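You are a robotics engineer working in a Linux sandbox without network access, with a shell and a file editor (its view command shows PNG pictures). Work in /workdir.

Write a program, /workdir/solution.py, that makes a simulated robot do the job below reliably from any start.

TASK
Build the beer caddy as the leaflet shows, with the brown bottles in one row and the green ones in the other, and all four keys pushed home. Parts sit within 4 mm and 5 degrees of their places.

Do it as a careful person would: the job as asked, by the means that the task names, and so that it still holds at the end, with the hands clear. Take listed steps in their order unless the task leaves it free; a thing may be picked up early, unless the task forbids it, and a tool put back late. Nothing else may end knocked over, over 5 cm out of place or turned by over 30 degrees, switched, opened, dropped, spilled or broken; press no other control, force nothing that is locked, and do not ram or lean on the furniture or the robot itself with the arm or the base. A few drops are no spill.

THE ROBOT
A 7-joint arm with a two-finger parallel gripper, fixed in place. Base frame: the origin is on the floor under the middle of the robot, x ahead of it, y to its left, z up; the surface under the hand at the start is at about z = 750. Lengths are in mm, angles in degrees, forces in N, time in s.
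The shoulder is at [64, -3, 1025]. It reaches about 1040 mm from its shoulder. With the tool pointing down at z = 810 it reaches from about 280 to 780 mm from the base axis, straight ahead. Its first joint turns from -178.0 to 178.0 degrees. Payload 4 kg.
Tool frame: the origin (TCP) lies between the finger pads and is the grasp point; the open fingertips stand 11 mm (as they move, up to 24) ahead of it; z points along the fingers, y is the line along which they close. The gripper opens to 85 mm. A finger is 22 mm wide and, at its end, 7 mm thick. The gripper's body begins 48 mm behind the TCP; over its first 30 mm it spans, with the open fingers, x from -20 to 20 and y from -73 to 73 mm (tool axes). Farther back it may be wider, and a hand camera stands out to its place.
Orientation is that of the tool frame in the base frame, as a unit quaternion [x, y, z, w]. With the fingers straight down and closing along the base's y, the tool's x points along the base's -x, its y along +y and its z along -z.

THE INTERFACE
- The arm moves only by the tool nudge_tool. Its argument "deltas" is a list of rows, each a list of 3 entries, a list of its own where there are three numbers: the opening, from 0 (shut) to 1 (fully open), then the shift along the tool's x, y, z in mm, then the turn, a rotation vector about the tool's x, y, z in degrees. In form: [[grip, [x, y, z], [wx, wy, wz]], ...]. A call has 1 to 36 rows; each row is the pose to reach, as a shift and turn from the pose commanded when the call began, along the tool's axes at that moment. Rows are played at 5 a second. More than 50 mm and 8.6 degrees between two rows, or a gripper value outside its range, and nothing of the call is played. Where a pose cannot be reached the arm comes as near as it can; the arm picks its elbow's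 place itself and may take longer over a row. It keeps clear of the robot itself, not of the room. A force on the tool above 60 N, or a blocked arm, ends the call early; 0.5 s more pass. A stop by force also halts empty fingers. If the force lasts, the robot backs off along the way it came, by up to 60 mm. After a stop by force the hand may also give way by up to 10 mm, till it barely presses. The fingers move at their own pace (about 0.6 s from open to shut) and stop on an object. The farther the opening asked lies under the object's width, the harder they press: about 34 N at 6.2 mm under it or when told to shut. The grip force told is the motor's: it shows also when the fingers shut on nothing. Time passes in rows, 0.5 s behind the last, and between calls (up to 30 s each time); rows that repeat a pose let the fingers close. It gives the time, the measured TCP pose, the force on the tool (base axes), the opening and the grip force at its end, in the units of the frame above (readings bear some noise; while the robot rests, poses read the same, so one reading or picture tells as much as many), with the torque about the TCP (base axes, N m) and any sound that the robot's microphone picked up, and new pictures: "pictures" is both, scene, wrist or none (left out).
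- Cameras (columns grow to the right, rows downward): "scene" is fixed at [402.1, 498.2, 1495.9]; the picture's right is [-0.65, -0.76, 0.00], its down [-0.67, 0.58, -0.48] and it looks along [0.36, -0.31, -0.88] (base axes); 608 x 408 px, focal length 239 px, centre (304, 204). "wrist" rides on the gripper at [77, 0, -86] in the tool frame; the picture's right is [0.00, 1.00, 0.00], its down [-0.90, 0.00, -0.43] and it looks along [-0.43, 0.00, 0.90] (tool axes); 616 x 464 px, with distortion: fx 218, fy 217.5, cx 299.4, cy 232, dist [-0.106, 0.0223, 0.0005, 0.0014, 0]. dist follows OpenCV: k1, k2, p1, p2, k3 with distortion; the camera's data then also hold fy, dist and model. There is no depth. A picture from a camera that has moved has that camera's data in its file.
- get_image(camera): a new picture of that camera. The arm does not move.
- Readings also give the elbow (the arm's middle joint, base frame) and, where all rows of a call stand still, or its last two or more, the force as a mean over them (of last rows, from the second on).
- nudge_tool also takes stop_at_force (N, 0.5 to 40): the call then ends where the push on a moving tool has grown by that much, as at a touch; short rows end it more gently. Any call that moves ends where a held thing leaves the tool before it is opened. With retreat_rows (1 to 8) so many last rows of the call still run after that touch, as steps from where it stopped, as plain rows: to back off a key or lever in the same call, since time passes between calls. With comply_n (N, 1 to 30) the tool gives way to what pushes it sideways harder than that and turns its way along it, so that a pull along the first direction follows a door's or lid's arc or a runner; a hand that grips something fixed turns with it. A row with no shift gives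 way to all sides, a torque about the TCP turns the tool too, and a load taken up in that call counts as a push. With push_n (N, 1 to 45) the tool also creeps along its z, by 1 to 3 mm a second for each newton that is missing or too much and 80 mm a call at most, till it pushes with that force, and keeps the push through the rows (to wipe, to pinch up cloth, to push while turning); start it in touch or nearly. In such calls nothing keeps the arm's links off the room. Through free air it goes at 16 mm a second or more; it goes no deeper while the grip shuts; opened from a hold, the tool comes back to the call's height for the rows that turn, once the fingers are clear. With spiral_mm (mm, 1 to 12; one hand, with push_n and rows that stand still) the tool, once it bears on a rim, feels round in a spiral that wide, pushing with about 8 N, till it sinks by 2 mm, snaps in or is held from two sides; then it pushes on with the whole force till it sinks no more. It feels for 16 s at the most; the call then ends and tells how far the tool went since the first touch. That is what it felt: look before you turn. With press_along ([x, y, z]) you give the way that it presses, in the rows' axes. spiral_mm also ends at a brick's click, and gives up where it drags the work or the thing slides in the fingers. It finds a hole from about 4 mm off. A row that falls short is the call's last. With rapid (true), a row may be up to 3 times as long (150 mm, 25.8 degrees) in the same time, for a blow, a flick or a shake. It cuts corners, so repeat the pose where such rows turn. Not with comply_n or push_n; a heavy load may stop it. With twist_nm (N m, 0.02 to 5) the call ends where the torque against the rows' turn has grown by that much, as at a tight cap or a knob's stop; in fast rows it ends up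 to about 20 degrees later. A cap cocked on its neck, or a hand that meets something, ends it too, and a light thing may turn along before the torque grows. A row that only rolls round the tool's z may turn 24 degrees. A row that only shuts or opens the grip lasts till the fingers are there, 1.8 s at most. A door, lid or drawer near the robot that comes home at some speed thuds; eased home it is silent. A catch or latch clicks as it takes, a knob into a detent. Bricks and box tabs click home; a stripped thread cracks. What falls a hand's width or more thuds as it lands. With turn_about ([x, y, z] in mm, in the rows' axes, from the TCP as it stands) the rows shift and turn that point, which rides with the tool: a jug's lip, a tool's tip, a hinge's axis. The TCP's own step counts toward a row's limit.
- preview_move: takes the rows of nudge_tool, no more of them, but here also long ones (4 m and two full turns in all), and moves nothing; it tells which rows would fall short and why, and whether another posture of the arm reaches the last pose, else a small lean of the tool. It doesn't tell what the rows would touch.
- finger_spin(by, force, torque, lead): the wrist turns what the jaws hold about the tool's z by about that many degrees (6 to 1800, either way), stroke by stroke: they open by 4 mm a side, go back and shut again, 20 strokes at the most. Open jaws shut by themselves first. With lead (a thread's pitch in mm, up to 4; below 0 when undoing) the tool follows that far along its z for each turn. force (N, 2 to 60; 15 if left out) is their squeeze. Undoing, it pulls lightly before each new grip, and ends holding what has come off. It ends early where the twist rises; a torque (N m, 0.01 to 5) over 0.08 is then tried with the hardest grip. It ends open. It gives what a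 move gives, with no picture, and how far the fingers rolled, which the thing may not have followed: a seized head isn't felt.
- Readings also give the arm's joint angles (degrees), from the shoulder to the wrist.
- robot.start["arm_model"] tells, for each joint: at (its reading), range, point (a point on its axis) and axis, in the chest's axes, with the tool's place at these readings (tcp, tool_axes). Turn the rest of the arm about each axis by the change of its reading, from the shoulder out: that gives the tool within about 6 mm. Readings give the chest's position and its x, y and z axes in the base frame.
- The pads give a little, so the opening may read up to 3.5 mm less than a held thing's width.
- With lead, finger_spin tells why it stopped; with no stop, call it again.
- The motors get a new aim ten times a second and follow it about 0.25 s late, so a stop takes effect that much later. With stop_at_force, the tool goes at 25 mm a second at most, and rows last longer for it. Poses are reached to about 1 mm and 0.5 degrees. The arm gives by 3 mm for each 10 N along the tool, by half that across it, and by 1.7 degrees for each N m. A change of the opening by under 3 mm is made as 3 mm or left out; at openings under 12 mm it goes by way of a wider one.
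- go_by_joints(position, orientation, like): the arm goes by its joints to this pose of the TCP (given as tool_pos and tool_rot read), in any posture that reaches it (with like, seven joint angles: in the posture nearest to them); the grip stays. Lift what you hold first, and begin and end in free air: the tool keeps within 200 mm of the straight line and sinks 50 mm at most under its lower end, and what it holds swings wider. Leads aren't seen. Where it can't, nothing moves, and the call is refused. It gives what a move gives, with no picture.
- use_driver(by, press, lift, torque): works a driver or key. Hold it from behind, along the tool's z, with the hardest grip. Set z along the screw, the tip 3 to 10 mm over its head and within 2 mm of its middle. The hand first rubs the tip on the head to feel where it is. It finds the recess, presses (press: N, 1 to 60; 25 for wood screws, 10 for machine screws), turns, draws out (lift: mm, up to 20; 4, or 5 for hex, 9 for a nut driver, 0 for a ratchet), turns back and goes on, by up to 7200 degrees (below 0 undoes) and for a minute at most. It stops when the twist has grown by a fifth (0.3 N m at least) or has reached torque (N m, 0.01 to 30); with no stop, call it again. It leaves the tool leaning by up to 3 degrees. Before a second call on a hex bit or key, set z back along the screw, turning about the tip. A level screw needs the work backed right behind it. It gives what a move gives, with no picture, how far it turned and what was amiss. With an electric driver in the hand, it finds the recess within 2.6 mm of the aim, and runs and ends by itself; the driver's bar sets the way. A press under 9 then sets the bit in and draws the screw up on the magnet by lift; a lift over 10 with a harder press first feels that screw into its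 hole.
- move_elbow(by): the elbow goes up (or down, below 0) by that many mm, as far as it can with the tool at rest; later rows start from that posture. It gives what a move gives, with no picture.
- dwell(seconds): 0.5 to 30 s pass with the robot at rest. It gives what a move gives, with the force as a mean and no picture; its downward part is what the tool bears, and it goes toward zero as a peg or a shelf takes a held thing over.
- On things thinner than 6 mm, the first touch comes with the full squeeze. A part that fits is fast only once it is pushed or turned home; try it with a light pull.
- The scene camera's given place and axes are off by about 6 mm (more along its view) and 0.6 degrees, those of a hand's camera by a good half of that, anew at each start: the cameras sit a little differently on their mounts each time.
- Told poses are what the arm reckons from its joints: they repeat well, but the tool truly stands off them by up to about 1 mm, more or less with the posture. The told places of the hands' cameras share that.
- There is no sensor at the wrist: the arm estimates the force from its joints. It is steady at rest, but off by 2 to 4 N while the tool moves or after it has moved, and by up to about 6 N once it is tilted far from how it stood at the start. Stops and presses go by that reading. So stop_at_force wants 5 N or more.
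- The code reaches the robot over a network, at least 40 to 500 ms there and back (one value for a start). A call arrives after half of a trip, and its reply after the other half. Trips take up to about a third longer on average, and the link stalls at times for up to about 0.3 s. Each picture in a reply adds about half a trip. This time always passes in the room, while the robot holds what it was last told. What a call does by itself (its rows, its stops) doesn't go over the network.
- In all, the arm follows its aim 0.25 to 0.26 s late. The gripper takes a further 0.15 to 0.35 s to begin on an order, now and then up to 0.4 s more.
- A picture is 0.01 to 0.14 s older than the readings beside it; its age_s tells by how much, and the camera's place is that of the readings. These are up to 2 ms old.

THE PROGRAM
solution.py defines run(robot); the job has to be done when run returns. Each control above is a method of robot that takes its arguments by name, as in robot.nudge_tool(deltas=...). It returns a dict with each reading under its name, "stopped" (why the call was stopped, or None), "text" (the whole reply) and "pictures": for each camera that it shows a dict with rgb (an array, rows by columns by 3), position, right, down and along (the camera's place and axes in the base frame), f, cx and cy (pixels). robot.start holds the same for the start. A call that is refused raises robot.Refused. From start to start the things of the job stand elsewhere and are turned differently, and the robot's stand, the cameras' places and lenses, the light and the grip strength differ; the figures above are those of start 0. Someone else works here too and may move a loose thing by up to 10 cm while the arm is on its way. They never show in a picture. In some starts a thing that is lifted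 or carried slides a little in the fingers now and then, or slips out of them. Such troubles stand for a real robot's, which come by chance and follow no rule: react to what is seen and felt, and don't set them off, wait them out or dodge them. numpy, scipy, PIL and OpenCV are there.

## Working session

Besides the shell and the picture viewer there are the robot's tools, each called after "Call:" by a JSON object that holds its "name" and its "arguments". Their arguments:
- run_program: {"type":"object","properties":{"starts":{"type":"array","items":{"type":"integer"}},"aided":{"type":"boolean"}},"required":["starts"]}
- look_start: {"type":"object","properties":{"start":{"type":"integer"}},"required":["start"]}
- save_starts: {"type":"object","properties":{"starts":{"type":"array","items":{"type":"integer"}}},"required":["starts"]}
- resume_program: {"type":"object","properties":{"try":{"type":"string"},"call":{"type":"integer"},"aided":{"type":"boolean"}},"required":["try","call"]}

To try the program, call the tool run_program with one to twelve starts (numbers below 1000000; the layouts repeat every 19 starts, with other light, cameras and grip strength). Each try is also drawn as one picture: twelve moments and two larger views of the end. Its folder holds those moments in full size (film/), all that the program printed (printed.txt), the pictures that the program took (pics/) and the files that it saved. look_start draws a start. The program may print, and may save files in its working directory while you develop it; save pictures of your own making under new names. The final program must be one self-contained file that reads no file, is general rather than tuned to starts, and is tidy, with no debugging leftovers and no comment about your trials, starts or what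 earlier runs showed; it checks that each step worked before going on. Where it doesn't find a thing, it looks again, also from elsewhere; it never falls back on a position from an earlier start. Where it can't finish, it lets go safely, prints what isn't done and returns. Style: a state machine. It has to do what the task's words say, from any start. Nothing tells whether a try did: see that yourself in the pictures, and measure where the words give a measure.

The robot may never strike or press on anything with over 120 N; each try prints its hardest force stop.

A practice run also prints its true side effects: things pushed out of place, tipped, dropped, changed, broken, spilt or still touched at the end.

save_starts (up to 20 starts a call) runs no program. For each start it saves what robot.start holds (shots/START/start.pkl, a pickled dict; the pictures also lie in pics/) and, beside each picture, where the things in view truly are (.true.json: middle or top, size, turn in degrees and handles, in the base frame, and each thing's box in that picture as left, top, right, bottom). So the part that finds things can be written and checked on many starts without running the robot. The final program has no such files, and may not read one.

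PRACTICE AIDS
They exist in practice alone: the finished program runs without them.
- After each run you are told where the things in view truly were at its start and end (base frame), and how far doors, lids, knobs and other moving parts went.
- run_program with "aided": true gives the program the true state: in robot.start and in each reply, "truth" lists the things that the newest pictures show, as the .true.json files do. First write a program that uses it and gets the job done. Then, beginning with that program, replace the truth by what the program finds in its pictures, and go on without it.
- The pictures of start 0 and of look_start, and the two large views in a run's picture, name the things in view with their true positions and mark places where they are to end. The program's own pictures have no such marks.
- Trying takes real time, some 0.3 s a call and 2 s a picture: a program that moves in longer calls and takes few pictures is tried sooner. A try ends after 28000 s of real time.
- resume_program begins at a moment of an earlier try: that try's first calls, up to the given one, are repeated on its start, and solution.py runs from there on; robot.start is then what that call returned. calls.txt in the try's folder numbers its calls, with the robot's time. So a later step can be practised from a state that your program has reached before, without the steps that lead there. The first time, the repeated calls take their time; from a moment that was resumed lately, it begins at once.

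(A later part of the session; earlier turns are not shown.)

```bash
cd /workdir && cat src/c_view.py src/d_kinds.py
```

```text
# ---------------------------------------------------------------- pictures

class Camera:
    """What all pictures of a camera share: its place on the hand, the correction of its told pose, its white balance."""

    def __init__(self):
        self.place, self.mount, self.gains = np.eye(4), np.eye(4), np.ones(3, np.float32)


class View:
    """One picture with its place, and with the hand's pose and opening at that time."""

    def __init__(self, picture, camera, tool, opening):
        self.rgb = np.asarray(picture["rgb"])[..., :3].astype(np.float32)
        u, _, vt = np.linalg.svd(np.array([picture["right"], picture["down"], picture["along"]], float).T)
        self.told = shift(*picture["position"])
        self.told[:3, :3] = u @ vt
        self.camera, self.tool, self.opening = camera, tool, int(round(opening))
        self.focal = np.array([picture["f"], picture.get("fy", picture["f"])], float)
        self.middle = np.array([picture["cx"], picture["cy"]], float)
        self.lens = np.array(picture.get("dist", np.zeros(5)), float)

    @property
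    def pose(self):
        return self.told @ self.camera.mount

    @property
    def eye(self):
        return self.pose[:3, 3]

    def pixels(self, points, pose=None):
        local = carry(inv(self.pose if pose is None else pose), points)
        depth = np.maximum(local[..., 2], 1e-3)
        x, y = local[..., 0] / depth, local[..., 1] / depth
        r2 = np.minimum(x * x + y * y, 9.0)
        k1, k2, p1, p2, k3 = self.lens
        radial = 1 + r2 * (k1 + r2 * (k2 + r2 * k3))
        bent = np.stack([x * radial + 2 * p1 * x * y + p2 * (r2 + 2 * x * x),
                         y * radial + p1 * (r2 + 2 * y * y) + 2 * p2 * x * y], -1)
        return np.clip(bent * self.focal + self.middle, -1e4, 1e4)

    def rays(self, pixels):
        matrix = np.array([[self.focal[0], 0, self.middle[0]], [0, self.focal[1], self.middle[1]], [0, 0, 1]])
        ideal = cv2.undistortPointsIter(np.asarray(pixels, float).reshape(-1, 1, 2), matrix, self.lens, None, None,
                                        (cv2.TERM_CRITERIA_COUNT, 20, 0))[:, 0]
        rays = np.c_[ideal, np.ones(len(ideal))] @ self.pose[:3, :3].T
        return rays / norm(rays)[:, None]

    def on_level(self, pixels, z):
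        rays = self.rays(pixels)
        return self.eye + rays * ((z - self.eye[2]) / np.minimum(rays[:, 2], -1e-3))[:, None]

    def frames(self, pixels, border=3):
        height, width = self.rgb.shape[:2]
        return ((pixels >= border) & (pixels <= (width - 1 - border, height - 1 - border))).all(-1)

    def around(self, solids):
        """A mask that is 0 on some convex solids, and 1 elsewhere."""
        mask = np.ones(self.rgb.shape[:2], np.uint8)
        for solid in solids:
            points = np.linspace(solid[:, None], solid, 7).reshape(-1, 3)
            points = points[(points - self.eye) @ self.pose[:3, 2] > 0.2 * norm(points - self.eye)]
            if len(points):
                cv2.fillConvexPoly(mask, cv2.convexHull(np.round(self.pixels(points)).astype(np.int32)), 0)
        return cv2.erode(mask, np.ones((4, 4)), borderValue=0).astype(np.float32)

    def unmasked(self):
        return self.around([carry(self.tool, solid) for solid in fingers(self.opening).solids + WRIST.solids[:2]])

    def grain(self):
        slope = ndimage.gaussian_filter1d(cv2.blur(self.rgb, (1, 3))[::6], 0.65, axis=1, order=1)
        return max(0.75, np.percentile(norm(slope), 30))

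    def ignoring(self, bodies):
        """This view with the bodies masked, as the hand is."""
        view = copy.copy(self)
        view.colours = self.colours
        view.unmasked = self.unmasked * self.around([carry(T, solid) for shape, T in bodies for solid in shape.solids])
        return view

    def colours(self):
        """For each material, how much each pixel looks like it. In a glare, orange washes out till it may be wood."""
        levels = cv2.GaussianBlur(self.rgb, (3, 3), 0.5)
        top, middle, low = levels.transpose(2, 0, 1)
        gains = self.camera.gains ** ramp(top, 250, 220)[..., None]
        red, green, blue = np.log(levels * gains + 6).transpose(2, 0, 1)
        warm, cool, light = red - green, blue - green, red - np.log(120.0)
        plain = ramp(warm, -0.16, -0.07) * ramp(warm, 0.47, 0.35)
        found = {
            "table": ramp(warm, -0.06, -0.14) * ramp(cool, -0.48, -0.38),
            "paint": ramp(warm, -0.1, -0.25) * ramp(cool, -0.48, -0.38),
            "wood": plain * ramp(light, -0.1, 0.25) * ramp(cool, -0.15, -0.32) * ramp(cool, -1.05, -0.85),
            "bright": plain * ramp(light, -0.05, 0.3) * ramp(cool, -1.05, -0.85),
            "white": ramp(np.abs(warm), 0.16, 0.09) * ramp(cool, -0.26, -0.16) * ramp(light, -0.5, -0.15),
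            "board": ramp(warm, 0.0, 0.07) * ramp(warm, 0.32, 0.22) * ramp(light, 0.3, 0.0) * ramp(cool, -0.42, -0.32),
            "walnut": ramp(warm, 0.14, 0.24) * ramp(warm, 0.55, 0.42) * ramp(light, 0.45, 0.2) * ramp(cool, -0.55, -0.42),
            "orange": ramp(warm + 0.5 * cool, 0.08, 0.22)
            * np.maximum(ramp(light + 0.6 * warm, 0.3, 0.65), ramp(warm, 0.45, 0.65)),
            "gold": ramp(cool, -0.65, -0.9) * ramp(warm, -0.02, 0.08) * ramp(warm, 0.55, 0.43),
            "brown": ramp(warm, 0.0, 0.4) * ramp(light + 0.6 * warm, 0.65, 0.3),
            "green": ramp(warm, -0.12, -0.28) * ramp(cool, -0.3, -0.48)}
        washed_out = ramp(top, 232, 248) * ramp(top - low, 20, 40) * (0.5 + 0.5 * ramp(top - middle, 35, 70))
        found["orange"] = np.maximum(found["orange"], washed_out)
        found["amber"] = np.maximum(found["brown"], found["gold"])
        found["pale ale"] = np.maximum(found["green"], 0.4 * found["white"])
        found["shank"] = np.maximum.reduce([found["bright"] * ramp(cool, -0.05, -0.2), 0.25 * found["orange"],
                                            0.8 * ramp(warm + cool, -0.15, -0.28) * plain])
        return {name: np.round(255 * image).astype(np.uint8) for name, image in found.items()}

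    def edge_slopes(self, profiles, blur):
        """Along the second axis of rows of colours: the contrast, and the slope of the light. The lens blurs the light
        itself, so that tells where an edge is. In the shade, contrast counts as much more as the grain allows."""
        contrast, slope = (blur / 0.65 * norm(ndimage.gaussian_filter1d(levels, blur, axis=1, order=1, mode="nearest"))
                           for levels in (profiles, profiles ** 2.2))
        return contrast * np.clip(90 / (profiles.mean(2) + 1), 1, max(1, 1.5 / self.grain)), slope

    def edge_maps(self):
        """How near each spot is to an upright edge of the picture, and to a level one; three times as fine across it."""
        maps = []
        for image in (self.rgb, self.rgb.transpose(1, 0, 2)):
            contrast, slope = self.edge_slopes(cv2.resize(cv2.blur(image, (1, 3)), None, fx=3, fy=1), 1.95)
            peaks = ramp(contrast, 3, 12) * (slope >= cv2.dilate(slope, np.ones((1, 3))))
            maps.append(functools.reduce(np.maximum, (np.roll(peaks, k, 1) * 0.94 ** (k * k) for k in range(-7, 8))))
        return maps

    def on_edge(self, pixels, level):
        upright_map, level_map = self.edge_maps
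        return np.where(level, sample(level_map, pixels[..., ::-1] * (3, 1) + (1, 0)),
                        sample(upright_map, pixels * (3, 1) + (1, 0)))

    def tint(self, colour, pixels):
        return sample(self.colours[colour], pixels) / np.float32(255)

    def past_palm(self, points):
        """Which points in the tool's frame lie on the near side of the palm's edge."""
        eye = carry(inv(self.tool), self.eye)
        ray, edge = points - eye, PALM_EDGE - eye
        return ray[..., 0] * edge[2] > ray[..., 2] * edge[0]

    def sees(self, points, things=()):
        """Which points are in the picture, and neither behind the hand nor behind one of the things."""
        pixels, local = self.pixels(points), carry(inv(self.tool), points)
        in_gap = (np.abs(local[:, 1]) < min(self.opening / 2 + 2, 14)) & (norm(local) < 150) & self.past_palm(local)
        seen = self.frames(pixels) & (in_gap | (sample(self.unmasked, pixels) > 0.9))
        for shape, T in things:
            back = inv(T)
            which = np.flatnonzero(seen)
            eye, local = carry(back, self.eye), carry(back, points[which])
            ray = local - eye
            nearest = np.clip(ray @ (shape.centre - eye) / np.sum(ray * ray, 1), 0, 1)
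            near = norm(eye + ray * nearest[:, None] - shape.centre) < shape.radius + 3
            if near.any():
                seen[which[near][shape.hides(eye, local[near])]] = False
        return seen


def sample(image, pixels):
    """The image at an array of pixels."""
    count = pixels.size // 2
    table = np.zeros((-(-count // 256) * 256 + 256, 2), np.float32)
    table[:count] = pixels.reshape(-1, 2)
    values = cv2.remap(image, table.reshape(-1, 256, 2), None, cv2.INTER_LINEAR, borderMode=cv2.BORDER_REPLICATE)
    return values.reshape(len(table), -1)[:count].reshape(pixels.shape[:-1] + image.shape[2:])


def balance(views):
    """Sets the camera's white balance by the table's green."""
    spots = box(np.arange(280, 900, 15), np.arange(-600, 600, 15), [TABLE])
    seen = np.vstack([sample(view.rgb, view.pixels(spots[view.sees(spots)])) for view in views]) + 6
    tints = np.log(seen / seen[:, 1:2])
    green = (tints[:, 0] < -0.08) & (tints[:, 2] > -0.5) & (tints[:, 2] < 0.15)
    if green.mean() > 0.1:
        views[0].camera.gains = np.exp((-0.24, 0, -0.18) - np.median(tints[green], 0)).astype(np.float32)


def evidence(views, colour, points, doubt=0.05):
    """How much the points look like a material, as a mean over the views that show them."""
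    total, weight = 0.0, doubt
    for view in views:
        pixels, ray = view.pixels(points), view.eye - points
        steep = np.maximum(ray[..., 2] ** 2 / np.sum(ray * ray, -1), 0.3)
        shown = sample(view.unmasked, pixels) * steep
        total, weight = total + shown * view.tint(colour, pixels), weight + shown
    return total / weight


def find_edges(view, points, ways, reach):
    """For model edge points: the nearby picture edge, the direction across it, and its contrast."""
    at = view.pixels(points)
    along = view.pixels(points + 0.5 * ways) - at
    along /= np.maximum(norm(along), 1e-9)[:, None]
    across = along[:, ::-1] * (1, -1)
    steps = np.arange(-reach - 2.0, reach + 2.01, 0.5)
    line = at[:, None] + steps[None, :, None] * across[:, None]
    profile = sum(sample(view.rgb, line + k * along[:, None]) for k in (-1.0, 0.0, 1.0)) / 3
    contrast, slope = view.edge_slopes(profile, 1.3)
    inner = slope[:, 1:-1]
    peaks = (inner >= slope[:, :-2]) & (inner > slope[:, 2:]) & (np.abs(steps[1:-1]) <= reach)
    merit = np.sqrt(contrast[:, 1:-1]) * peaks * np.exp(-(steps[1:-1] / reach) ** 2)
    best = merit.argmax(1) + 1
    rows = np.arange(len(at))
    before, top, after = slope[rows, best - 1], slope[rows, best], slope[rows, best + 1]
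    offset = steps[best] + 0.25 * np.clip((after - before) / np.maximum(2 * top - before - after, 1e-6), -1, 1)
    return at + offset[:, None] * across, across, contrast[rows, best] * (merit.max(1) > 0)


class Fit:
    """The outcome of fitting: values, how many edge points of the leading things the pictures bear out (as a share
    and as a count), that share for the other things (support), and a merit by which fits of the same things compare."""

    def __init__(self, values, borne_out, leading):
        self.values = values
        self.count = int(np.sum(borne_out & leading))
        self.share = self.count / max(leading.sum(), 1)
        self.support = (np.sum(borne_out & ~leading) + 20) / (np.sum(~leading) + 30)
        self.merit = np.sum((borne_out - 0.4) * (1 + leading))


def fit_edges(views, layout, leeway, reaches=(6, 4, 3, 2, 2), others=(), mount=None, start=None, group=1):
    """Finds the values for which the things of layout(values, view) lie best on the pictures' edges.

    leeway is how far each value is expected to be from 0; mount(values) may give the camera's correction. The
    first `group` things are those whose agreement is counted.
    """
    leeway = np.asarray(leeway, float)
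    values = np.zeros(len(leeway)) if start is None else np.array(start, float)
    borne_out = leading = np.zeros(0, bool)
    for reach in reaches:
        if mount:
            views[0].camera.mount = mount(values)
        matches = []
        for view in views:
            things = layout(values, view)
            for index, (shape, T) in enumerate(things):
                points, ways = shape.edges(carry(inv(T), view.eye))
                seen = view.sees(carry(T, points), list(things) + list(others))
                if seen.any():
                    found = find_edges(view, carry(T, points[seen]), ways[seen] @ T[:3, :3].T, reach)
                    matches.append((view, index, points[seen], *found))
        if not matches:
            break

        def misses(trial):
            placed = {view: layout(trial, view) for view in views}
            correction = mount(trial) if mount else None
            return np.concatenate([
                np.sum((view.pixels(carry(placed[view][index][1], points),
                                    None if correction is None else view.told @ correction) - target) * across, 1)
                for view, index, points, target, across, _ in matches])

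        contrast = np.concatenate([m[-1] for m in matches])
        trust = np.clip((contrast - 3.0) / 15.0, 0, 1)
        base = misses(values)
        slopes = np.array([(misses(values + 0.01 * e) - base) / 0.01 for e in np.eye(len(values))]).T
        step = np.zeros(len(values))
        for scale in np.geomspace(reach / 1.5, max(0.4, reach / 5), 5):
            weight = trust / (1 + ((base + slopes @ step) / scale) ** 2) ** 2
            normal = (slopes.T * weight) @ slopes + np.diag(1 / leeway ** 2)
            step = -np.linalg.solve(normal, slopes.T @ (weight * base) + values / leeway ** 2)
        values = values + step
        borne_out = (np.abs(base + slopes @ step) < 0.8) & (contrast > 5.0)
        leading = np.concatenate([np.full(len(m[2]), m[1] < group) for m in matches])
    if mount:
        views[0].camera.mount = mount(values)
    return Fit(values, borne_out, leading)


# ---------------------------------------------------------------- kinds of parts, and the world

class Kind:
    """A sort of part: its shape, points (colour, points) by which it is known, and the turns that leave it the same."""

    def __init__(self, name, shape, marks, spins=(0, 180)):
        self.name, self.shape, self.marks = name, shape, marks
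        self.symmetries = [turn(z=spin) for spin in spins]
        self.grasps = []


def bottle_kind(name, glass, cap):
    body = np.vstack([circle(r, z, 6) for r, z in ((23, 8), (23, 55), (23, 100), (14, 130), (9, 160), (9, 178))])
    return Kind(name, BOTTLE, [(glass, body), (cap, circle(10, 190, 8))], range(0, 360, 15))


floor_kind = Kind("floor", FLOOR, [("wood", np.vstack([box((-90, -30, 30, 90), (-56, -20, 20, 56), [25]),
                                                       box((-130, 130), (-24, 24), [25])]))])
end_kind = Kind("end", END, [("bright", np.vstack([box((-78, -45, 45, 78), [0], (40, 68)), box((-45, 45), [0], [130]),
                                                   box((-28, 0, 28), [0], (170, 215)), box((-18, 18), [0], [258])]))])
side_kind = Kind("side", SIDE, [("paint", box((-116, -88, 88, 116), [0], (46, 60, 76)))])
long_kind = Kind("long divider", LONG, [("bright", box((-90, -65, -45, -20, 20, 45, 65, 90), [0], (40, 61)))])
short_kind = Kind("short divider", SHORT, [("bright", box((-57, -35, -12, 12, 35, 57), [0], (36, 56)))])
handle_kind = Kind("handle", HANDLE, [("walnut", box((-130, -95, -55, -20, 20, 55, 95, 130), (-7, 7), [13]))])
key_kind = Kind("key", KEY, [("orange", box((-4, 4), (-7, 7), (26, 40)))])
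brown_kind = bottle_kind("brown bottle", "amber", "gold")
green_kind = bottle_kind("green bottle", "pale ale", "white")
BOTTLES = (brown_kind, green_kind)

RACK_SLOTS = ([(short_kind, shift(x, RACK_PITCH)) for x in (-80, 80)]
              + [(kind, shift(y=-RACK_PITCH * row))
                 for row, kind in enumerate((long_kind, side_kind, side_kind, end_kind, end_kind))])
HANDLE_REST = shift(z=12)


class Grasp:
    """The tool's pose in a part's frame, given by the middle of the fingertips when the part rests as `rest` says.
    A rough one serves for stopovers only."""

    def __init__(self, tip, heading, pitch, width, cost, gap=8.0, rough=False, rest=np.eye(4)):
        self.hold = inv(rest) @ hand_pose(tip, heading, pitch) @ shift(z=-fingertip(width))
        self.width, self.cost, self.rough = width, cost, rough
        self.opening = int(min(width + 2 * gap, 85))

    def depth(self, shape):
        """How far the part reaches in between the pads, where 5 mm of their width bear on it."""
        back = np.arange(0.5, 24)
        pads = box((self.width / 2 - 0.3, 0.3 - self.width / 2), np.arange(-10.5, 11), fingertip(self.width) - back)[:, (1, 0, 2)]
        borne = (shape.distance(carry(self.hold, pads)) < 0).reshape(2, -1, len(back)).sum(1) >= 5
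        return np.max(back * borne, 1).min()


def edge_grasps(z, width, xs, gap=8.0):
    """Grasps of a panel's top edge. From the first of the places along it, the camera sees the panel's corners best."""
    return [Grasp((x, 0, z), 0, pitch, width, abs(x - xs[0]) / 20 + abs(pitch) / 12, gap) for x in xs for pitch in PITCHES]


def key_grasps():
    """Grasps across either side of the head: in its middle, and keeping off the planes of one face and of the shoulder.
    Rough ones take a key that stands on its head or lies in a tight spot, across or from end to end."""
    grasps = []

    def add(tip, lean, width, cost, rest, gap=6.0, rough=False):
        pair = [Grasp(tip, 180, lean, width, cost, gap, rough, rest), Grasp(tip, 0, -lean, width, cost + 0.2, gap, rough, rest)]
        depth = pair[0].depth(KEY)
        for grasp in pair if depth > 3 else ():
            grasp.cost += 4 * ramp(depth, 7.5, 3)
            grasps.append(grasp)

    for upright, width, half in ((np.eye(4), 22, 7), (turn(z=90), 14, 11)):
        for lean in (0, 15, 25, 32, 40, 50, 60, 70, 80, 90):
            sin, cos = np.sin(np.radians(lean)), np.cos(np.radians(lean))
            add((2.5 - half + 11 * cos, 0, 24.5 + 11 * sin), lean, width, 0.6, upright)
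            if lean < 45:
                add((-7 * sin, 0, 33 - 7 * cos), lean, width, 0.0, upright)
        for lean in (125, 140, 160, 180):
            sin, cos = np.sin(np.radians(lean)), np.cos(np.radians(lean))
            add((2.5 - half - 11 * cos, 0, 41.5 - 11 * sin), lean, width, 1.5, upright, rough=True)
        for above, gap in itertools.product((2.5, 9.5 if half == 7 else 12.5), (6, 3.5)):
            cost = 2 + (6 - gap) / 2 + above / 8
            for lean, z in itertools.product((70, 90, 110), (26, 33, 40)):
                out = above - half + 11 * abs(np.cos(np.radians(lean)))
                add((out, 0, z), lean, width, cost + abs(z - 33) / 10, upright, gap, True)
            for lean in (0, 15, -15):
                across = turn(z=90) @ turn(y=-90) @ shift(z=-22) @ upright
                add((0, 0, above - half + 11 * abs(np.sin(np.radians(lean)))), lean, 44, cost + 1, across, gap, True)
    return grasps


PITCHES = (0, 12, -12, 24, -24, 36, -36)
floor_kind.grasps = [Grasp((x + 12 * way * np.sin(np.radians(pitch)), 0, 10), 90 - 90 * way, pitch, 60, abs(pitch) / 15)
                     for x in (-117, 117) for way in (1, -1) for pitch in PITCHES]
end_kind.grasps = [Grasp((x + 19 * np.sin(np.radians(pitch)), 0, z - 19 * np.cos(np.radians(pitch))), 0, pitch, 12,
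                         abs(pitch) / 15 + cost) for x, z, cost in ((0, 249, 0), (-13, 255, 1), (13, 255, 1)) for pitch in PITCHES]
side_kind.grasps = edge_grasps(52, 9, (62, 0))
long_kind.grasps = edge_grasps(41, 6, (0, 15, -15))
short_kind.grasps = edge_grasps(38, 6, (-19, 19), 5.0)
BEHIND_MIDDLE = [Grasp((-28 + pitch / 5, 0, -1), 0, pitch, 22, abs(pitch - 24) / 5) for pitch in (0, 12, 18, 24, 30)]
NEAR_TIP = [Grasp((-70, 0, -1), heading, 0, 22, cost) for heading, cost in ((0, 0), (180, 0.5))]
handle_kind.grasps = BEHIND_MIDDLE + NEAR_TIP
key_kind.grasps = key_grasps()
BY_THE_NECK = [Grasp((14 * np.sin(np.radians(pitch)), 0, 176 - 14 * np.cos(np.radians(pitch))), 0, pitch, 28, cost, 12)
               for pitch, cost in ((12, 0), (0, 0.6), (24, 0.8), (36, 1.8), (-12, 3))]
brown_kind.grasps = green_kind.grasps = BY_THE_NECK + [
    Grasp((-12 * np.sin(np.radians(lean)), 0, 78 - 12 * np.cos(np.radians(lean))), 0, -lean, 55, 3, 12)
    for lean in (60, 75, 90, 105, 120)]


class Thing:
    """A part and where it is; once built in, `seat` is its pose on the caddy's floor."""

    def __init__(self, kind, pose):
        self.kind, self.shape, self.pose, self.seat = kind, kind.shape, pose, None

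    @property
    def middle(self):
        return carry(self.pose, self.shape.centre)


def swayed(seat, sway):
    """A seat on the caddy's floor, when the handle and its keys stand `sway` off the middle."""
    return shift(x=sway) @ seat if seat[2, 3] > 200 else seat


class World:
    """What is known of the table. `doubts` are the spots at which a part was looked or felt for in vain."""

    def __init__(self):
        self.rack = self.tray = self.leaflet = self.floor = self.site = self.table = None
        self.things, self.doubts, self.sway = [], [], 0.0

    def fixtures(self):
        found = [(RACK, self.rack), (TRAY, self.tray), (LEAFLET, self.leaflet), (PEDESTAL, np.eye(4))]
        return [(shape, T) for shape, T in found if T is not None]

    def bodies(self, without=()):
        return self.fixtures() + [(t.shape, t.pose) for t in self.things if t not in without]

    def loose(self, kind=None):
        return [t for t in self.things if t.seat is None and kind in (None, t.kind)]

    def small(self):
        """The loose bottles and keys."""
        return [t for t in self.loose() if t.kind in BOTTLES + (key_kind,)]

    def built(self, kind=None):
        return [t for t in self.things if t.seat is not None and kind in (None, t.kind)]

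    def doubted(self, point, radius=12.0):
        return sum(norm(point - spot) < radius for spot in self.doubts)

    def astray(self):
        """Whether the bare floor has yet to be taken to the site."""
        apart = norm(carry(self.floor.pose, FLOOR.corners)[:, None] - carry(self.site, FLOOR.corners)).min(1).max()
        return len(self.built()) == 1 and bool(apart > 10)

    def set_caddy(self, pose, sway=None):
        self.sway = self.sway if sway is None else sway
        for thing in self.built():
            thing.pose = pose @ swayed(thing.seat, self.sway)

    def ground(self, point):
        """The height of the table or board under a point."""
        for shape, T in ((RACK, self.rack), (TRAY, self.tray)):
            if T is not None:
                local = carry(inv(T), point)[:2]
                if np.all((local > shape.low[:2]) & (local < shape.high[:2])):
                    return TABLE + BOARD
        return TABLE
```

```bash
cd /workdir && cat src/e_find.py
```

```text
# ---------------------------------------------------------------- finding things

class Chart:
    """Level maps of the table's surroundings, as a set of views shows them."""

    def __init__(self, views, low=(190, -750), high=(1050, 750), cell=3.0):
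        self.views, self.low, self.cell = views, np.array(low, float), cell
        self.grid = np.stack(np.meshgrid(np.arange(low[0], high[0], cell), np.arange(low[1], high[1], cell)), -1)
        self.maps = {}

    def level(self, colour, z):
        if (colour, z) not in self.maps:
            points = np.dstack([self.grid, np.full(self.grid.shape[:2], z)])
            self.maps[colour, z] = evidence(self.views, colour, points, 0.04 * len(self.views)).astype(np.float32)
        return self.maps[colour, z]

    def match(self, pattern, yaw=0.0):
        """The pattern's score at each cell. A pattern lists (colour, height, weight, points in x and y)."""
        score = 0.0
        for colour, z, weight, points in pattern:
            cells = np.round(points[:, :2] @ turn(z=yaw)[:2, :2].T / self.cell).astype(int)
            half = np.abs(cells).max()
            kernel = np.zeros((2 * half + 1, 2 * half + 1), np.float32)
            np.add.at(kernel, (cells[:, 1] + half, cells[:, 0] + half), weight / len(cells))
            score = score + cv2.filter2D(self.level(colour, z), -1, kernel, borderType=cv2.BORDER_CONSTANT)
        return score

    def peaks(self, pattern, yaws=(0.0,), count=1, apart=40.0):
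        """The best places of a pattern: (score, x, y, yaw)."""
        scores = np.array([self.match(pattern, yaw) for yaw in yaws])
        best, found = scores.max(0), []
        for _ in range(count):
            row, column = np.unravel_index(best.argmax(), best.shape)
            found.append((best[row, column], *self.grid[row, column], yaws[scores[:, row, column].argmax()]))
            best[norm(self.grid - self.grid[row, column]) < apart] = -9
        return found


def outline_pattern(colour, placed, z, base, rim=12.0):
    """The cut through some shapes at a height has the colour, and a rim round it hasn't."""
    points = box(np.arange(-200, 201, 3), np.arange(-200, 201, 3), [z])
    distance = np.min([shape.distance(carry(inv(T), points)) for shape, T in placed], 0)
    return [(colour, base + z, 1.0, points[distance < 0.1]),
            (colour, base + z, -1.0, points[(distance > 3) & (distance < 3 + rim)])]


def carry_all(poses, points):
    return points @ poses[:, :3, :3].transpose(0, 2, 1) + poses[:, None, :3, 3]


class Block:
    """A box of one material. Its spots lie all over it, each with its share of a face along that face's normal."""

    def __init__(self, colour, worth, centre, size, count):
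        self.colour, self.centre, self.half = colour, np.array(centre, float), np.array(size) / 2
        steps = (np.arange(count) + 0.5) / count - 0.5
        spots = np.vstack([np.roll(box((-0.5, 0.5), steps, steps), axis, 1) for axis in range(3)])
        self.spots, self.areas = self.centre + spots * size, worth * np.trunc(2 * spots) * np.prod(size) / size / count ** 2

    def hides(self, points, sights):
        """For each line of sight, which of the points lie behind the box."""
        ends = [(self.centre + side * self.half - points) / (sights[:, None] + 1e-9) for side in (1, -1)]
        return np.maximum(np.minimum(*ends).max(2), 0) < np.maximum(*ends).min(2)


KEY_HEAD = np.array([0.0, 0.0, 33.0])
KEY_BLOCKS = Block("orange", 1.0, KEY_HEAD, (14, 22, 22), 4), Block("shank", 0.6, (0, 0, 11.5), (13, 9, 21.5), 3)


def key_likeness(views, poses):
    """The area of a key's outline that has its colours, less the area that hasn't, in units of its head."""
    total, weight = 0.0, 0.1
    for view in views:
        sight = view.eye - carry(poses[0], KEY_HEAD)
        sights = sight / norm(sight) @ poses[:, :3, :3]
        shown = sample(view.unmasked, view.pixels(carry(poses[0], KEY_BLOCKS[0].spots))).mean() ** 2
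        for block, other in (KEY_BLOCKS, KEY_BLOCKS[::-1]) if shown > 0.1 else ():
            pixels = view.pixels(carry_all(poses, block.spots))
            agreement = (2 * view.tint(block.colour, pixels) - 1) * sample(view.unmasked, pixels)
            areas = np.maximum(sights @ block.areas.T, 0) * ~other.hides(block.spots, sights)
            total = total + shown * np.sum(agreement * areas, 1) / 550
        weight += shown
    return total / weight + np.zeros(len(poses))


def likeness(views, kind, poses):
    """For each pose of a part, how well its marks show their colours (0 to 1)."""
    poses = np.asarray(poses).reshape(-1, 4, 4)
    if kind is key_kind:
        return key_likeness(views, poses)
    total = 0.0
    for colour, points in kind.marks:
        total = total + evidence(views, colour, carry_all(poses, points)).mean(1) * len(points)
    return total / sum(len(points) for _, points in kind.marks)


def poses_from(values):
    poses = np.tile(np.eye(4), (len(values), 1, 1))
    poses[:, :3, :3], poses[:, :3, 3] = Rotation.from_rotvec(values[:, 3:], degrees=True).as_matrix(), values[:, :3]
    return poses


def settle(views, kind, pose, leeway, tries=150):
    """Varies a pose along and about the base axes till the part's colours agree best."""
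    pivot = shift(*carry(pose, KEY_HEAD if kind is key_kind else kind.shape.centre))
    chance = np.random.default_rng(0)
    mean, spread = np.zeros(6), np.array(leeway, float)
    for _ in range(5):
        values = mean + spread * chance.standard_normal((tries, 6))
        best = values[np.argsort(-likeness(views, kind, pivot @ poses_from(values) @ inv(pivot) @ pose))[:tries // 12]]
        mean, spread = best.mean(0), np.minimum(1.2 * best.std(0), spread)
    pose = pivot @ screw(mean) @ inv(pivot) @ pose
    return likeness(views, kind, pose)[0], pose


def fit_pose(views, placed, pose, leeway, others=(), reaches=(5, 3, 2, 2)):
    """Fits a rigid group of shapes by its edges, shifting and turning it along and about the base axes."""
    pivot = shift(*carry(pose @ placed[0][1], placed[0][0].centre))
    free = np.flatnonzero(leeway)

    def moved(values):
        full = np.zeros(6)
        full[free] = values
        return pivot @ screw(full) @ inv(pivot) @ pose

    fit = fit_edges(views, lambda values, _: [(shape, moved(values) @ T) for shape, T in placed],
                    np.array(leeway, float)[free], reaches, others, group=len(placed))
    fit.pose = moved(fit.values)
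    return fit


def level_leeway(mm, degrees):
    return mm, mm, 0, 0, 0, degrees


def alone(shape):
    return [(shape, np.eye(4))]


def calibrate(views, floor, reaches, others=()):
    """Finds the correction of the camera's place together with the floor's pose. Returns that pose."""
    def moved(values):
        return floor @ flat(values[6], values[7], 0, values[8])

    fit = fit_edges(views, lambda values, _: [(FLOOR, moved(values))], (5, 5, 5, 0.6, 0.6, 0.6, 5, 5, 4), reaches, others,
                    mount=lambda values: screw(values[:6]), start=np.r_[unscrew(views[0].camera.mount), 0, 0, 0])
    return moved(fit.values) if fit.share > 0.3 else None


def spot_floor(chart):
    score, x, y, yaw = chart.peaks(outline_pattern("wood", alone(FLOOR), 25, TABLE), np.arange(0, 180, 4))[0]
    return flat(x, y, TABLE, yaw) if score > 0.4 else None


def find_rack(chart):
    panels = [(kind.shape, T) for kind, T in RACK_SLOTS]
    pale = [(kind.shape, T) for kind, T in RACK_SLOTS if kind is not side_kind]
    base = TABLE + BOARD
    pattern = outline_pattern("bright", pale[:3], 50, base, 20) + outline_pattern("bright", pale[3:], 200, base, 30)
    pattern.append(("table", base, -1.0, box((-150, -135, 135, 150), np.arange(-190, 20, 10), [0])))
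    pattern.append(("table", base, 1.0, box((-175, 175), np.arange(-190, 60, 10), [0])))
    score, x, y, yaw = chart.peaks(pattern, np.arange(-45, 46, 3))[0]
    fit = max((fit_pose(chart.views, panels + alone(RACK), flat(x, y, base, yaw) @ shift(y=across), level_leeway(5, 3), (),
                        (6, 4, 3, 2)) for across in (0, 5, -5, 10, -10)), key=lambda fit: fit.merit)
    return fit.pose if score > 0.7 and fit.share > 0.35 else None


def find_tray(chart):
    base = TABLE + BOARD
    xs, ys = np.arange(-150, 151, 10), np.arange(-70, 181, 10)
    pattern = outline_pattern("wood", alone(Shape(TRAY.solids[1:5])), 23, base) + [
        ("table", base, -1.0, np.vstack([box(xs, (-72, 182), [0]), box((-150, 150), ys, [0])])),
        ("table", base, 1.0, np.vstack([box(xs, (-90, 200), [0]), box((-168, 168), ys, [0])]))]
    score, x, y, yaw = chart.peaks(pattern, np.arange(-45, 46, 3))[0]
    fit = max((fit_pose(chart.views, alone(TRAY), flat(x + dx, y + dy, base, yaw), level_leeway(4, 3), (), (4, 3, 2, 2))
               for dx, dy in ((0, 0), (5, 0), (-5, 0), (0, 5), (0, -5))), key=lambda fit: fit.merit)
    return fit.pose if score > 0.5 and fit.share > 0.3 else None


def find_leaflet(chart):
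    def band(z, xs):
        return box(xs, [LEAFLET_SLOPE * z], [0])

    wide = np.arange(-200, 201, 10)
    pattern = [("white", TABLE + 12, 1.0, band(12, wide)), ("white", TABLE, -1.0, box(wide, (-8, -16), [0])),
               ("white", TABLE + 220, 0.5, band(220, wide)), ("white", TABLE + 120, 1.0, band(120, (-202, -190, 190, 202))),
               ("white", TABLE + 120, -1.0, band(120, (-230, -220, 220, 230)))]
    score, x, y, yaw = chart.peaks(pattern, np.arange(-140, -39, 2))[0]
    return flat(x, y, TABLE, yaw) if score > 1.0 else None


def find_table(chart):
    """The room over the table's top."""
    green = cv2.morphologyEx((chart.level("table", TABLE) > 0.6).astype(np.uint8), cv2.MORPH_OPEN, np.ones((7, 7)))
    outline = cv2.approxPolyDP(cv2.convexHull(cv2.findNonZero(green)), 1.0, True)[:, 0] * chart.cell + chart.low
    return Shape([np.array([(x, y, z) for x, y in outline for z in (0, 2 * TABLE)])])


def lying(kind, centre, yaw, roll=0.0):
    """A bottle or key on its side, with its head or neck along yaw."""
    return shift(*centre) @ turn(z=yaw) @ turn(y=90) @ turn(z=roll) @ shift(*-kind.shape.centre)


def refit_bottle(views, kind, pose, others=()):
    if tilt_of(pose) < 45:
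        return fit_pose(views, alone(BOTTLE), pose, (4, 4, 0, 0, 0, 0), others, (4, 3, 2, 2))
    return fit_pose(views, alone(BOTTLE), pose, (5, 5, 4, 4, 4, 4), others, (6, 4, 3, 2))


def find_bottles(chart, world, kind, count):
    """Poses of up to `count` loose bottles of a kind, standing or lying."""
    (glass, _), (cap, _) = kind.marks
    views, starts = chart.views, []
    standing = [(cap, TABLE + 195, 1.0, circle(7, 0)), (cap, TABLE + 195, -0.7, circle(24, 0)),
                (glass, TABLE + 150, 0.7, circle(6, 0)), (glass, TABLE + 70, 0.7, circle(15, 0))]
    for _, x, y, _ in chart.peaks(standing, count=count + 3):
        starts.append(settle(views, kind, shift(x, y, world.ground((x, y, 0))), (4, 4, 0, 0, 0, 0), tries=60)[1])
    on_its_side = outline_pattern(glass, [(BOTTLE, lying(kind, (0, 0, 0), 0))], 0, TABLE + 30)
    for _, x, y, yaw in chart.peaks(on_its_side, np.arange(0, 360, 10), 3, 70):
        starts.append(settle(views, kind, lying(kind, (x, y, world.ground((x, y, 0)) + 27.6), yaw), (3, 3, 3, 3, 3, 3))[1])
    offers = []
    for start in starts:
        fit = refit_bottle(views, kind, start)
        if world.table.distance(carry(fit.pose, [BOTTLE.centre]))[0] < 0:
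            offers.append((np.sqrt(likeness(views, kind, fit.pose)[0]) * (min(fit.share, fit.count / 400) - 0.25), fit.pose))
    found, axis = [], box([0], [0], np.arange(20, 181, 10))
    taken = [(t.shape, t.pose) for t in world.built()] + world.fixtures()
    for score, pose in sorted(offers, key=lambda offer: -offer[0]):
        free = all(shape.distance(carry(inv(T) @ pose, axis)).min() > 4 for shape, T in taken + found)
        if score > 0.11 and free and len(found) < count:
            found.append((BOTTLE, pose))
    return [pose for _, pose in found]


def fit_key(views, world, head):
    """Tries the ways a key can rest or lean near a point, and returns the best score and pose."""
    ground, offers = world.ground(head), []
    others = [(shape, T) for shape, T in world.bodies() if shape is not KEY]
    rests = [(np.eye(4), ground + 33, 180), (turn(y=90), ground + 7, 360), (turn(x=90), ground + 11, 360),
             (turn(x=180), ground + 11, 180)]
    if ground > TABLE and norm(carry(world.tray, SOCKETS)[:, :2] - head[:2]).min() < 12:
        rests[0] = np.eye(4), ground + SOCKET_TOP + 11, 180

    def offer(start, search, leeway, handicap):
        fit = fit_pose(views, alone(KEY), settle(views, key_kind, start, search)[1], leeway, others, (2, 1.5))
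        gap = Space([(shape, T) for shape, T in others if shape is not TRAY or handicap]).clearance(carry(fit.pose, KEY.surface), 9)
        handicap += 0.04 * max(0, -1 - gap, (gap - 2) * (handicap > 0)) + 0.1 * (fit.pose[2, 2] < -0.7)
        offers.append((0.7 * likeness(views, key_kind, fit.pose)[0] + 0.5 * fit.share - handicap, fit.pose))

    def orange_spot(heights):
        around, lump = box(np.arange(-14, 15, 2), np.arange(-14, 15, 2), heights), box((-6, 6), (-6, 6), (-6, 6))
        spots = around + (head[0], head[1], 0)
        return spots[(evidence(views, "orange", spots[:, None] + lump).mean(1) - 0.004 * norm(around[:, :2])).argmax()]

    for rest, z, period in rests:
        x, y, _ = orange_spot([z])
        tried = [flat(x + dx, y + dy, z, yaw) @ rest @ shift(*-KEY_HEAD)
                 for yaw in range(0, period, 15) for dx in (-2, 0, 2) for dy in (-2, 0, 2)]
        offer(tried[likeness(views, key_kind, tried).argmax()], level_leeway(1.5, 8), level_leeway(1.5, 6), 0.0)
    turns = poses_from(np.c_[np.zeros((1500, 3)), Rotation.random(1500, 0).as_rotvec(degrees=True)])
    tried = shift(*orange_spot(np.arange(TABLE + 7, ground + 40, 2))) @ turns @ shift(*-KEY_HEAD)
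    leaning = [*tried[np.argsort(-likeness(views, key_kind, tried))[:5]]]
    for start in leaning + [pose for _, pose in sorted(offers, key=lambda offer: -offer[0])[:3]]:
        offer(start, (2, 2, 3, 12, 12, 12), (1.5, 1.5, 1.5, 6, 6, 6), 0.07)
    return max(offers, key=lambda offer: offer[0])


def find_keys(chart, world, count, known):
    """Poses of up to `count` loose keys. The orange spots are looked at and, while keys are missing, the faint ones
    and the places where keys were."""
    offers = [(0.45, carry(pose, KEY_HEAD)) for pose in known]
    for z in TABLE + np.arange(8, 45, 9):
        pattern = [("orange", z, 1.0, circle(4, 0, 6)), ("orange", z, -1.0, circle(21, 0, 16))]
        offers += [(score, np.array([x, y, z])) for score, x, y, _ in chart.peaks(pattern, count=8, apart=18) if score > 0.35]
    found, tried = [], [carry(t.pose, KEY_HEAD) for t in world.built(key_kind)]
    for score, head in sorted(offers, key=lambda offer: -offer[0]):
        wanted = sum(merit > 1 for merit, _ in found) < count + (score > 0.55)
        if wanted and all(norm((head - other) * (1, 1, 0.4)) > 17 for other in tried):
            fit, pose = fit_key(chart.views, world, head)
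            if score + fit > 0.7 and all(norm(carry(pose, KEY_HEAD) - other) > 12 for other in tried):
                found.append((score + fit - 0.25 * world.doubted(carry(pose, KEY.centre)), pose))
            tried += [head, carry(pose, KEY_HEAD)]
    return [pose for _, pose in sorted(found, key=lambda offer: -offer[0])[:count]]


def refit(views, world, thing):
    """Fits a loose part near its last pose. The fit's `found` tells whether the part is there."""
    others = world.bodies([thing])
    resting = np.abs(thing.pose[2, :3]).max() > 0.999
    if thing.kind in BOTTLES:
        fit = refit_bottle(views, thing.kind, thing.pose, others)
    elif thing.kind is key_kind:
        leeway = level_leeway(2, 5) if resting else (1.5, 1.5, 1, 3, 3, 3)
        fit = fit_pose(views, alone(KEY), thing.pose, leeway, others, (4, 3, 2, 2))
    else:
        leeway = level_leeway(3, 1.5) if resting else (2, 2, 1, 1, 1, 1)
        fit = fit_pose(views, alone(thing.shape), thing.pose, leeway, others, (6, 4, 3, 2))
    fit.found = fit.share > (0.4 if thing.kind in BOTTLES else 0.5) and fit.count > 12
    return fit


class Sighting:
    """The edges of a held part, just where a picture shows them, in the tool's frame.

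    Later pictures tell how the part has moved about the spot where the pads bear on it. Of the six `values` of that
    move, the even ones are a slide and a swivel between the pads, and the odd ones the fingers' play.
    """

    def __init__(self, view, kind, held, width, others):
        shape, eye = BOTTLE_CLOSE_UP if kind in BOTTLES else kind.shape, carry(inv(view.tool), view.eye)
        pads = box(np.arange(-10.5, 11), (width / 2 - 0.5, 0.5 - width / 2), fingertip(width) - np.arange(0.5, 38))
        gaps = shape.distance(carry(inv(held), pads))
        self.pivot = shift(*pads[gaps < max(gaps.min(), -0.4) + 0.3].mean(0))
        self.looseness = 3 if kind in BOTTLES else 1
        self.values, self.downs = np.zeros(6), []
        self.note_down(view)

        points, ways = shape.edges(carry(inv(held), eye))
        points, ways = carry(held, points), ways @ held[:3, :3].T
        pixels = view.pixels(carry(view.tool, points))
        along = view.pixels(carry(view.tool, points + ways)) - pixels
        level = np.abs(along[:, 0]) > np.abs(along[:, 1])
        kept = ~shape.hides(carry(inv(held), eye), carry(inv(held), points)) & ~fingers(width + 1).hides(eye, points)
        lengthwise = kept & ~level & view.frames(pixels) & view.past_palm(points)
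        every = 1 + lengthwise.sum() // 70
        kept = kept & level | lengthwise & (np.cumsum(lengthwise) % every == 0)
        weights = shape.spacing * np.where(level, 5.5 / width, 0.085 * every * norm(along))
        self.points, ways, self.level, weights = points[kept], ways[kept], level[kept], weights[kept]

        shown = ~np.any([body.hides(carry(inv(T), view.eye), carry(inv(T) @ view.tool, self.points)) for body, T in others], 0)
        self.weights = weights * shown
        offset = self.locate(view, box(*[np.arange(-2, 2.1, 0.4)] * 2, np.arange(-1, 1.1, 0.2)),
                             lambda moves: 0.5 * norm(moves / (0.9, 0.9, 0.4)) ** 2)[0]
        self.play = self.pose(offset * (0, 1, 0, 1, 0, 1))
        points = carry(view.tool @ self.pose(offset), self.points)
        pixels, _, contrast = find_edges(view, points, ways @ view.tool[:3, :3].T, 1.5)
        shown &= view.frames(pixels) & view.past_palm(carry(inv(view.tool), points))
        clear = shown & (contrast > 7)
        points[clear] = (view.eye + view.rays(pixels) * norm(points - view.eye)[:, None])[clear]
        self.points, self.weights = carry(inv(view.tool), points), weights * np.select([clear, shown], [1, 0.4], 0.7)

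    def note_down(self, view):
        self.downs.append(np.arctan2(-view.tool[2, 0], -view.tool[2, 2]))

    def pose(self, values):
        return self.pivot @ screw(values) @ inv(self.pivot)

    def locate(self, view, moves, cost):
        """Breeds the likeliest values from a list of moves between the pads, each of which has its cost. Returns them
        with the share of the edges that the picture bears out."""
        def agreement(values, which=slice(None)):
            points = carry_all(self.pivot @ poses_from(values) @ inv(self.pivot), self.points[which])
            pixels = view.pixels(carry(view.tool, points))
            weights = self.weights[which] * (view.frames(pixels) & view.past_palm(points))
            return np.sum(weights * (view.on_edge(pixels, self.level[which]) - 0.45), 1), weights.sum(1)

        chance, jitter = np.random.default_rng(len(self.downs)), np.array([0.5, 0.7, 0.7, 0.2, 0.4, 0.3])
        first = np.zeros((len(moves), 6))
        first[:, ::2] = moves
        values = first = first[np.argsort(cost(moves) - agreement(first, self.level)[0])[:400]]
        merits = np.full(len(values), -np.inf)
        for keep, scale in ((400, 1), (200, 0.5), (100, 0.4), (40, 0.3), (1, 0.15)):
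            tried = chance.choice(first if scale >= 0.5 else values, 1200)
            tried[:, 1::2] = chance.choice(values[:20], 1200)[:, 1::2]
            tried += scale * jitter * chance.standard_normal(tried.shape)
            values = np.vstack([values, tried])
            merits = np.r_[merits, agreement(tried)[0] - cost(tried[:, ::2]) - 0.5 * norm((tried / jitter)[:, 1::2]) ** 2]
            best = np.argsort(-merits)[:keep]
            values, merits = values[best], merits[best]
        score, weight = agreement(values)
        return values[0], 0.45 + score[0] / (weight[0] + 1)

    def follow(self, view):
        """How the part has moved since the last look, whether that was a slide, and the share of its edges that the
        picture bears out. A slide goes downward, as that was at some time since the part was taken."""
        self.note_down(view)
        low, high = min(self.downs), max(self.downs)

        def cost(moves):
            length, way, swivel = norm(moves[:, :2]), np.arctan2(*moves.T[:2]), moves[:, 2] / self.looseness
            aside = length * np.sin(np.minimum(np.abs(way - np.clip(way, low, high)), np.pi / 2))
            return 1.7 * np.log1p((length ** 2 + swivel ** 2) / 0.3) + 0.5 * (aside / (0.4 + 0.07 * length)) ** 2 + swivel ** 2 / 50

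        length, way, swivel = box(np.arange(0, 26, 0.6), np.linspace(low, high, 1 + int((high - low) / 0.2)),
                                  np.arange(-8 * self.looseness, 8 * self.looseness, 0.4)).T
        before = self.values
        moves = np.vstack([np.c_[length * np.sin(way), length * np.cos(way), swivel], [before[::2]] * 30])
        self.values, share = self.locate(view, moves, lambda moves: np.minimum(cost(moves - before[::2]), cost(moves) + 2))
        slid = norm((self.values - before)[::2]) > 1.2
        if not slid:
            self.values[::2] = before[::2]
        return self.pose(self.values) @ inv(self.pose(before)), slid, share


def fit_with_caddy(views, world, thing, place, leeway, starts=((0, 0, 0, 0, 0, 0),), pushes=(), sways=()):
    """Fits six values of a part, whose pose is place(values, view, caddy, sway), together with the caddy's pose, the
    handle's sway and the lean of each end. Of several starts for the part, and for how far the caddy or the
    handle was pushed along its length, the one that the pictures bear out best wins."""
    built = [t for t in world.built() if t is not thing and t.kind not in BOTTLES]
    ends, others = world.built(end_kind), world.bodies(built + [thing])

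    def caddy(values):
        return levelled(world.floor.pose) @ flat(*values[6:10]), world.sway + values[10]

    def layout(values, view):
        pose, sway = caddy(values)
        leans = {end: turn(x=lean) for end, lean in zip(ends, values[11:])}
        return [(thing.shape, place(values[:6], view, pose, sway))] + [
            (t.shape, pose @ swayed(t.seat, sway) @ leans.get(t, np.eye(4))) for t in built]

    def fit_from(part, push=0, sway=0):
        start = np.r_[part, push, 0, 0, 0, sway, np.zeros(len(ends))]
        fit = fit_edges(views, lambda values, view: layout(values + start, view),
                        np.r_[leeway, 3, 3, 0.5, 1.5, 2, [0.3] * len(ends)], (6, 4, 3, 2, 2), others)
        fit.values = fit.values + start
        fit.caddy, fit.sway = caddy(fit.values)
        fit.merit -= (5 + norm(start)) * start.any()
        return fit

    fits = [fit_from(start) for start in starts] + [fit_from(starts[0], push) for push in pushes]
    if any(t.kind is handle_kind for t in built):
        fits += [fit_from(starts[0], 0, sway) for sway in sways]
    return max(fits, key=lambda fit: fit.merit)


def fit_hold(view, world, thing, held, leeway, pushes=()):
    """Fits a part's pose in the hand, close to where it is thought to be."""
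    fit = fit_with_caddy([view], world, thing, lambda values, *_: view.tool @ screw(values) @ held,
                         leeway * np.array([1.5, 0.3, 1.2, 0.2, 0.6, 0.3]), pushes=pushes, sways=(3, -3, *pushes))
    fit.held = screw(fit.values[:6]) @ held
    return fit


def fit_seat(views, world, thing, along):
    """Fits how far a part is off its seat, in the caddy's axes; it may have stopped short on its way along a direction.
    The fit's `error` is that as a share of what the task allows."""
    def place(values, _, caddy, sway):
        seat = swayed(thing.seat, world.sway if thing.kind is handle_kind else sway)
        pivot = shift(*carry(seat, thing.shape.centre))
        return caddy @ pivot @ screw(values) @ inv(pivot) @ seat

    shortfalls = (0, 3, -3, 6, -6, 10, -10) if thing.kind is handle_kind else (0, 4, 8, 14, 22, 30)
    starts = [np.r_[-short * along, 0, 0, 0] for short in shortfalls]
    starts += [np.array([0, -12.5 * side, -2.5, 27 * side, 0, 0]) for side in (1, -1) if thing.kind is long_kind]
    fit = fit_with_caddy(views, world, thing, place, (2, 2, 2, 1.5, 1.5, 1.5), starts, sways=(3, -3, 6, -6, 9, -9))
    fit.pose = place(fit.values[:6], None, fit.caddy, fit.sway)
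    fit.error = max(norm(fit.values[:3]) / 4, norm(fit.values[3:6]) / 5)
    if thing.kind is handle_kind:
        fit.error = max(norm(fit.values[1:3]) / 4, norm(fit.values[3:6]) / 3)
    return fit


def locate_caddy(chart, world):
    """Finds what is built so far, where it was or elsewhere."""
    placed = [(t.shape, swayed(t.seat, world.sway)) for t in world.built() if t.kind not in BOTTLES]
    others, before = world.bodies(world.things), levelled(world.floor.pose)
    pattern = outline_pattern("wood", alone(FLOOR), 25, TABLE) if len(placed) < 5 else []
    for z in (100, 200) if len(placed) > 1 else ():
        pattern += outline_pattern("bright", [(END, t.seat) for t in world.built(end_kind)], z, TABLE, 25)
    spots = chart.peaks(pattern, np.arange(0, 360 if len(placed) == 2 else 180, 4), 3)
    starts = [before] + [flat(x, y, TABLE, yaw + spin) for _, x, y, yaw in spots for spin in (0, 180)]
    fits = [fit_pose(chart.views, placed, T, level_leeway(4, 3), others, (8, 6, 4, 3, 2)) for T in starts
            if len(placed) == 1 or abs(wrap(yaw_of(T) - yaw_of(before))) < 90]
    best = max(fits, key=lambda fit: fit.share)
    if best.share > 0.3:
        world.set_caddy(min((best.pose @ spin for spin in floor_kind.symmetries),
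                            key=lambda T: abs(wrap(yaw_of(T) - yaw_of(before)))))
    return best.share > 0.3


def find_panel(chart, world, thing):
    """The pose of a loose panel or of the handle, or None."""
    others = world.bodies([thing])
    fits = [fit_pose(chart.views, alone(thing.shape), thing.pose @ shift(x, y), level_leeway(2, 0.5), others, (3, 2, 2))
            for x in (0, 5, -5, 10, -10, 16, -16) for y in (0, 5, -5)]
    best = max(fits, key=lambda fit: fit.merit)
    return best.pose if best.share > 0.4 else None


def take_stock(chart, world):
    """Finds the loose bottles and keys anew. One that is where it was stays the same thing."""
    def enter(kind, poses):
        for pose in poses:
            thing = Thing(kind, pose)
            thing = next((t for t in before if t.kind is kind and norm(t.middle - thing.middle) < 5), thing)
            thing.pose = pose
            world.things.append(thing)

    before = world.small()
    world.things = [t for t in world.things if t not in before]
    for kind in BOTTLES:
        enter(kind, find_bottles(chart, world, kind, 3 - len(world.built(kind))))
    hiding = [(t.shape, t.pose) for t in world.things if t.kind in BOTTLES]
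    hiding += [(LEAFLET, world.leaflet)] * (world.leaflet is not None)
    uncovered = Chart([view.ignoring(hiding) for view in chart.views])
    enter(key_kind, find_keys(uncovered, world, 4 - len(world.built(key_kind)), [t.pose for t in before if t.kind is key_kind]))
```

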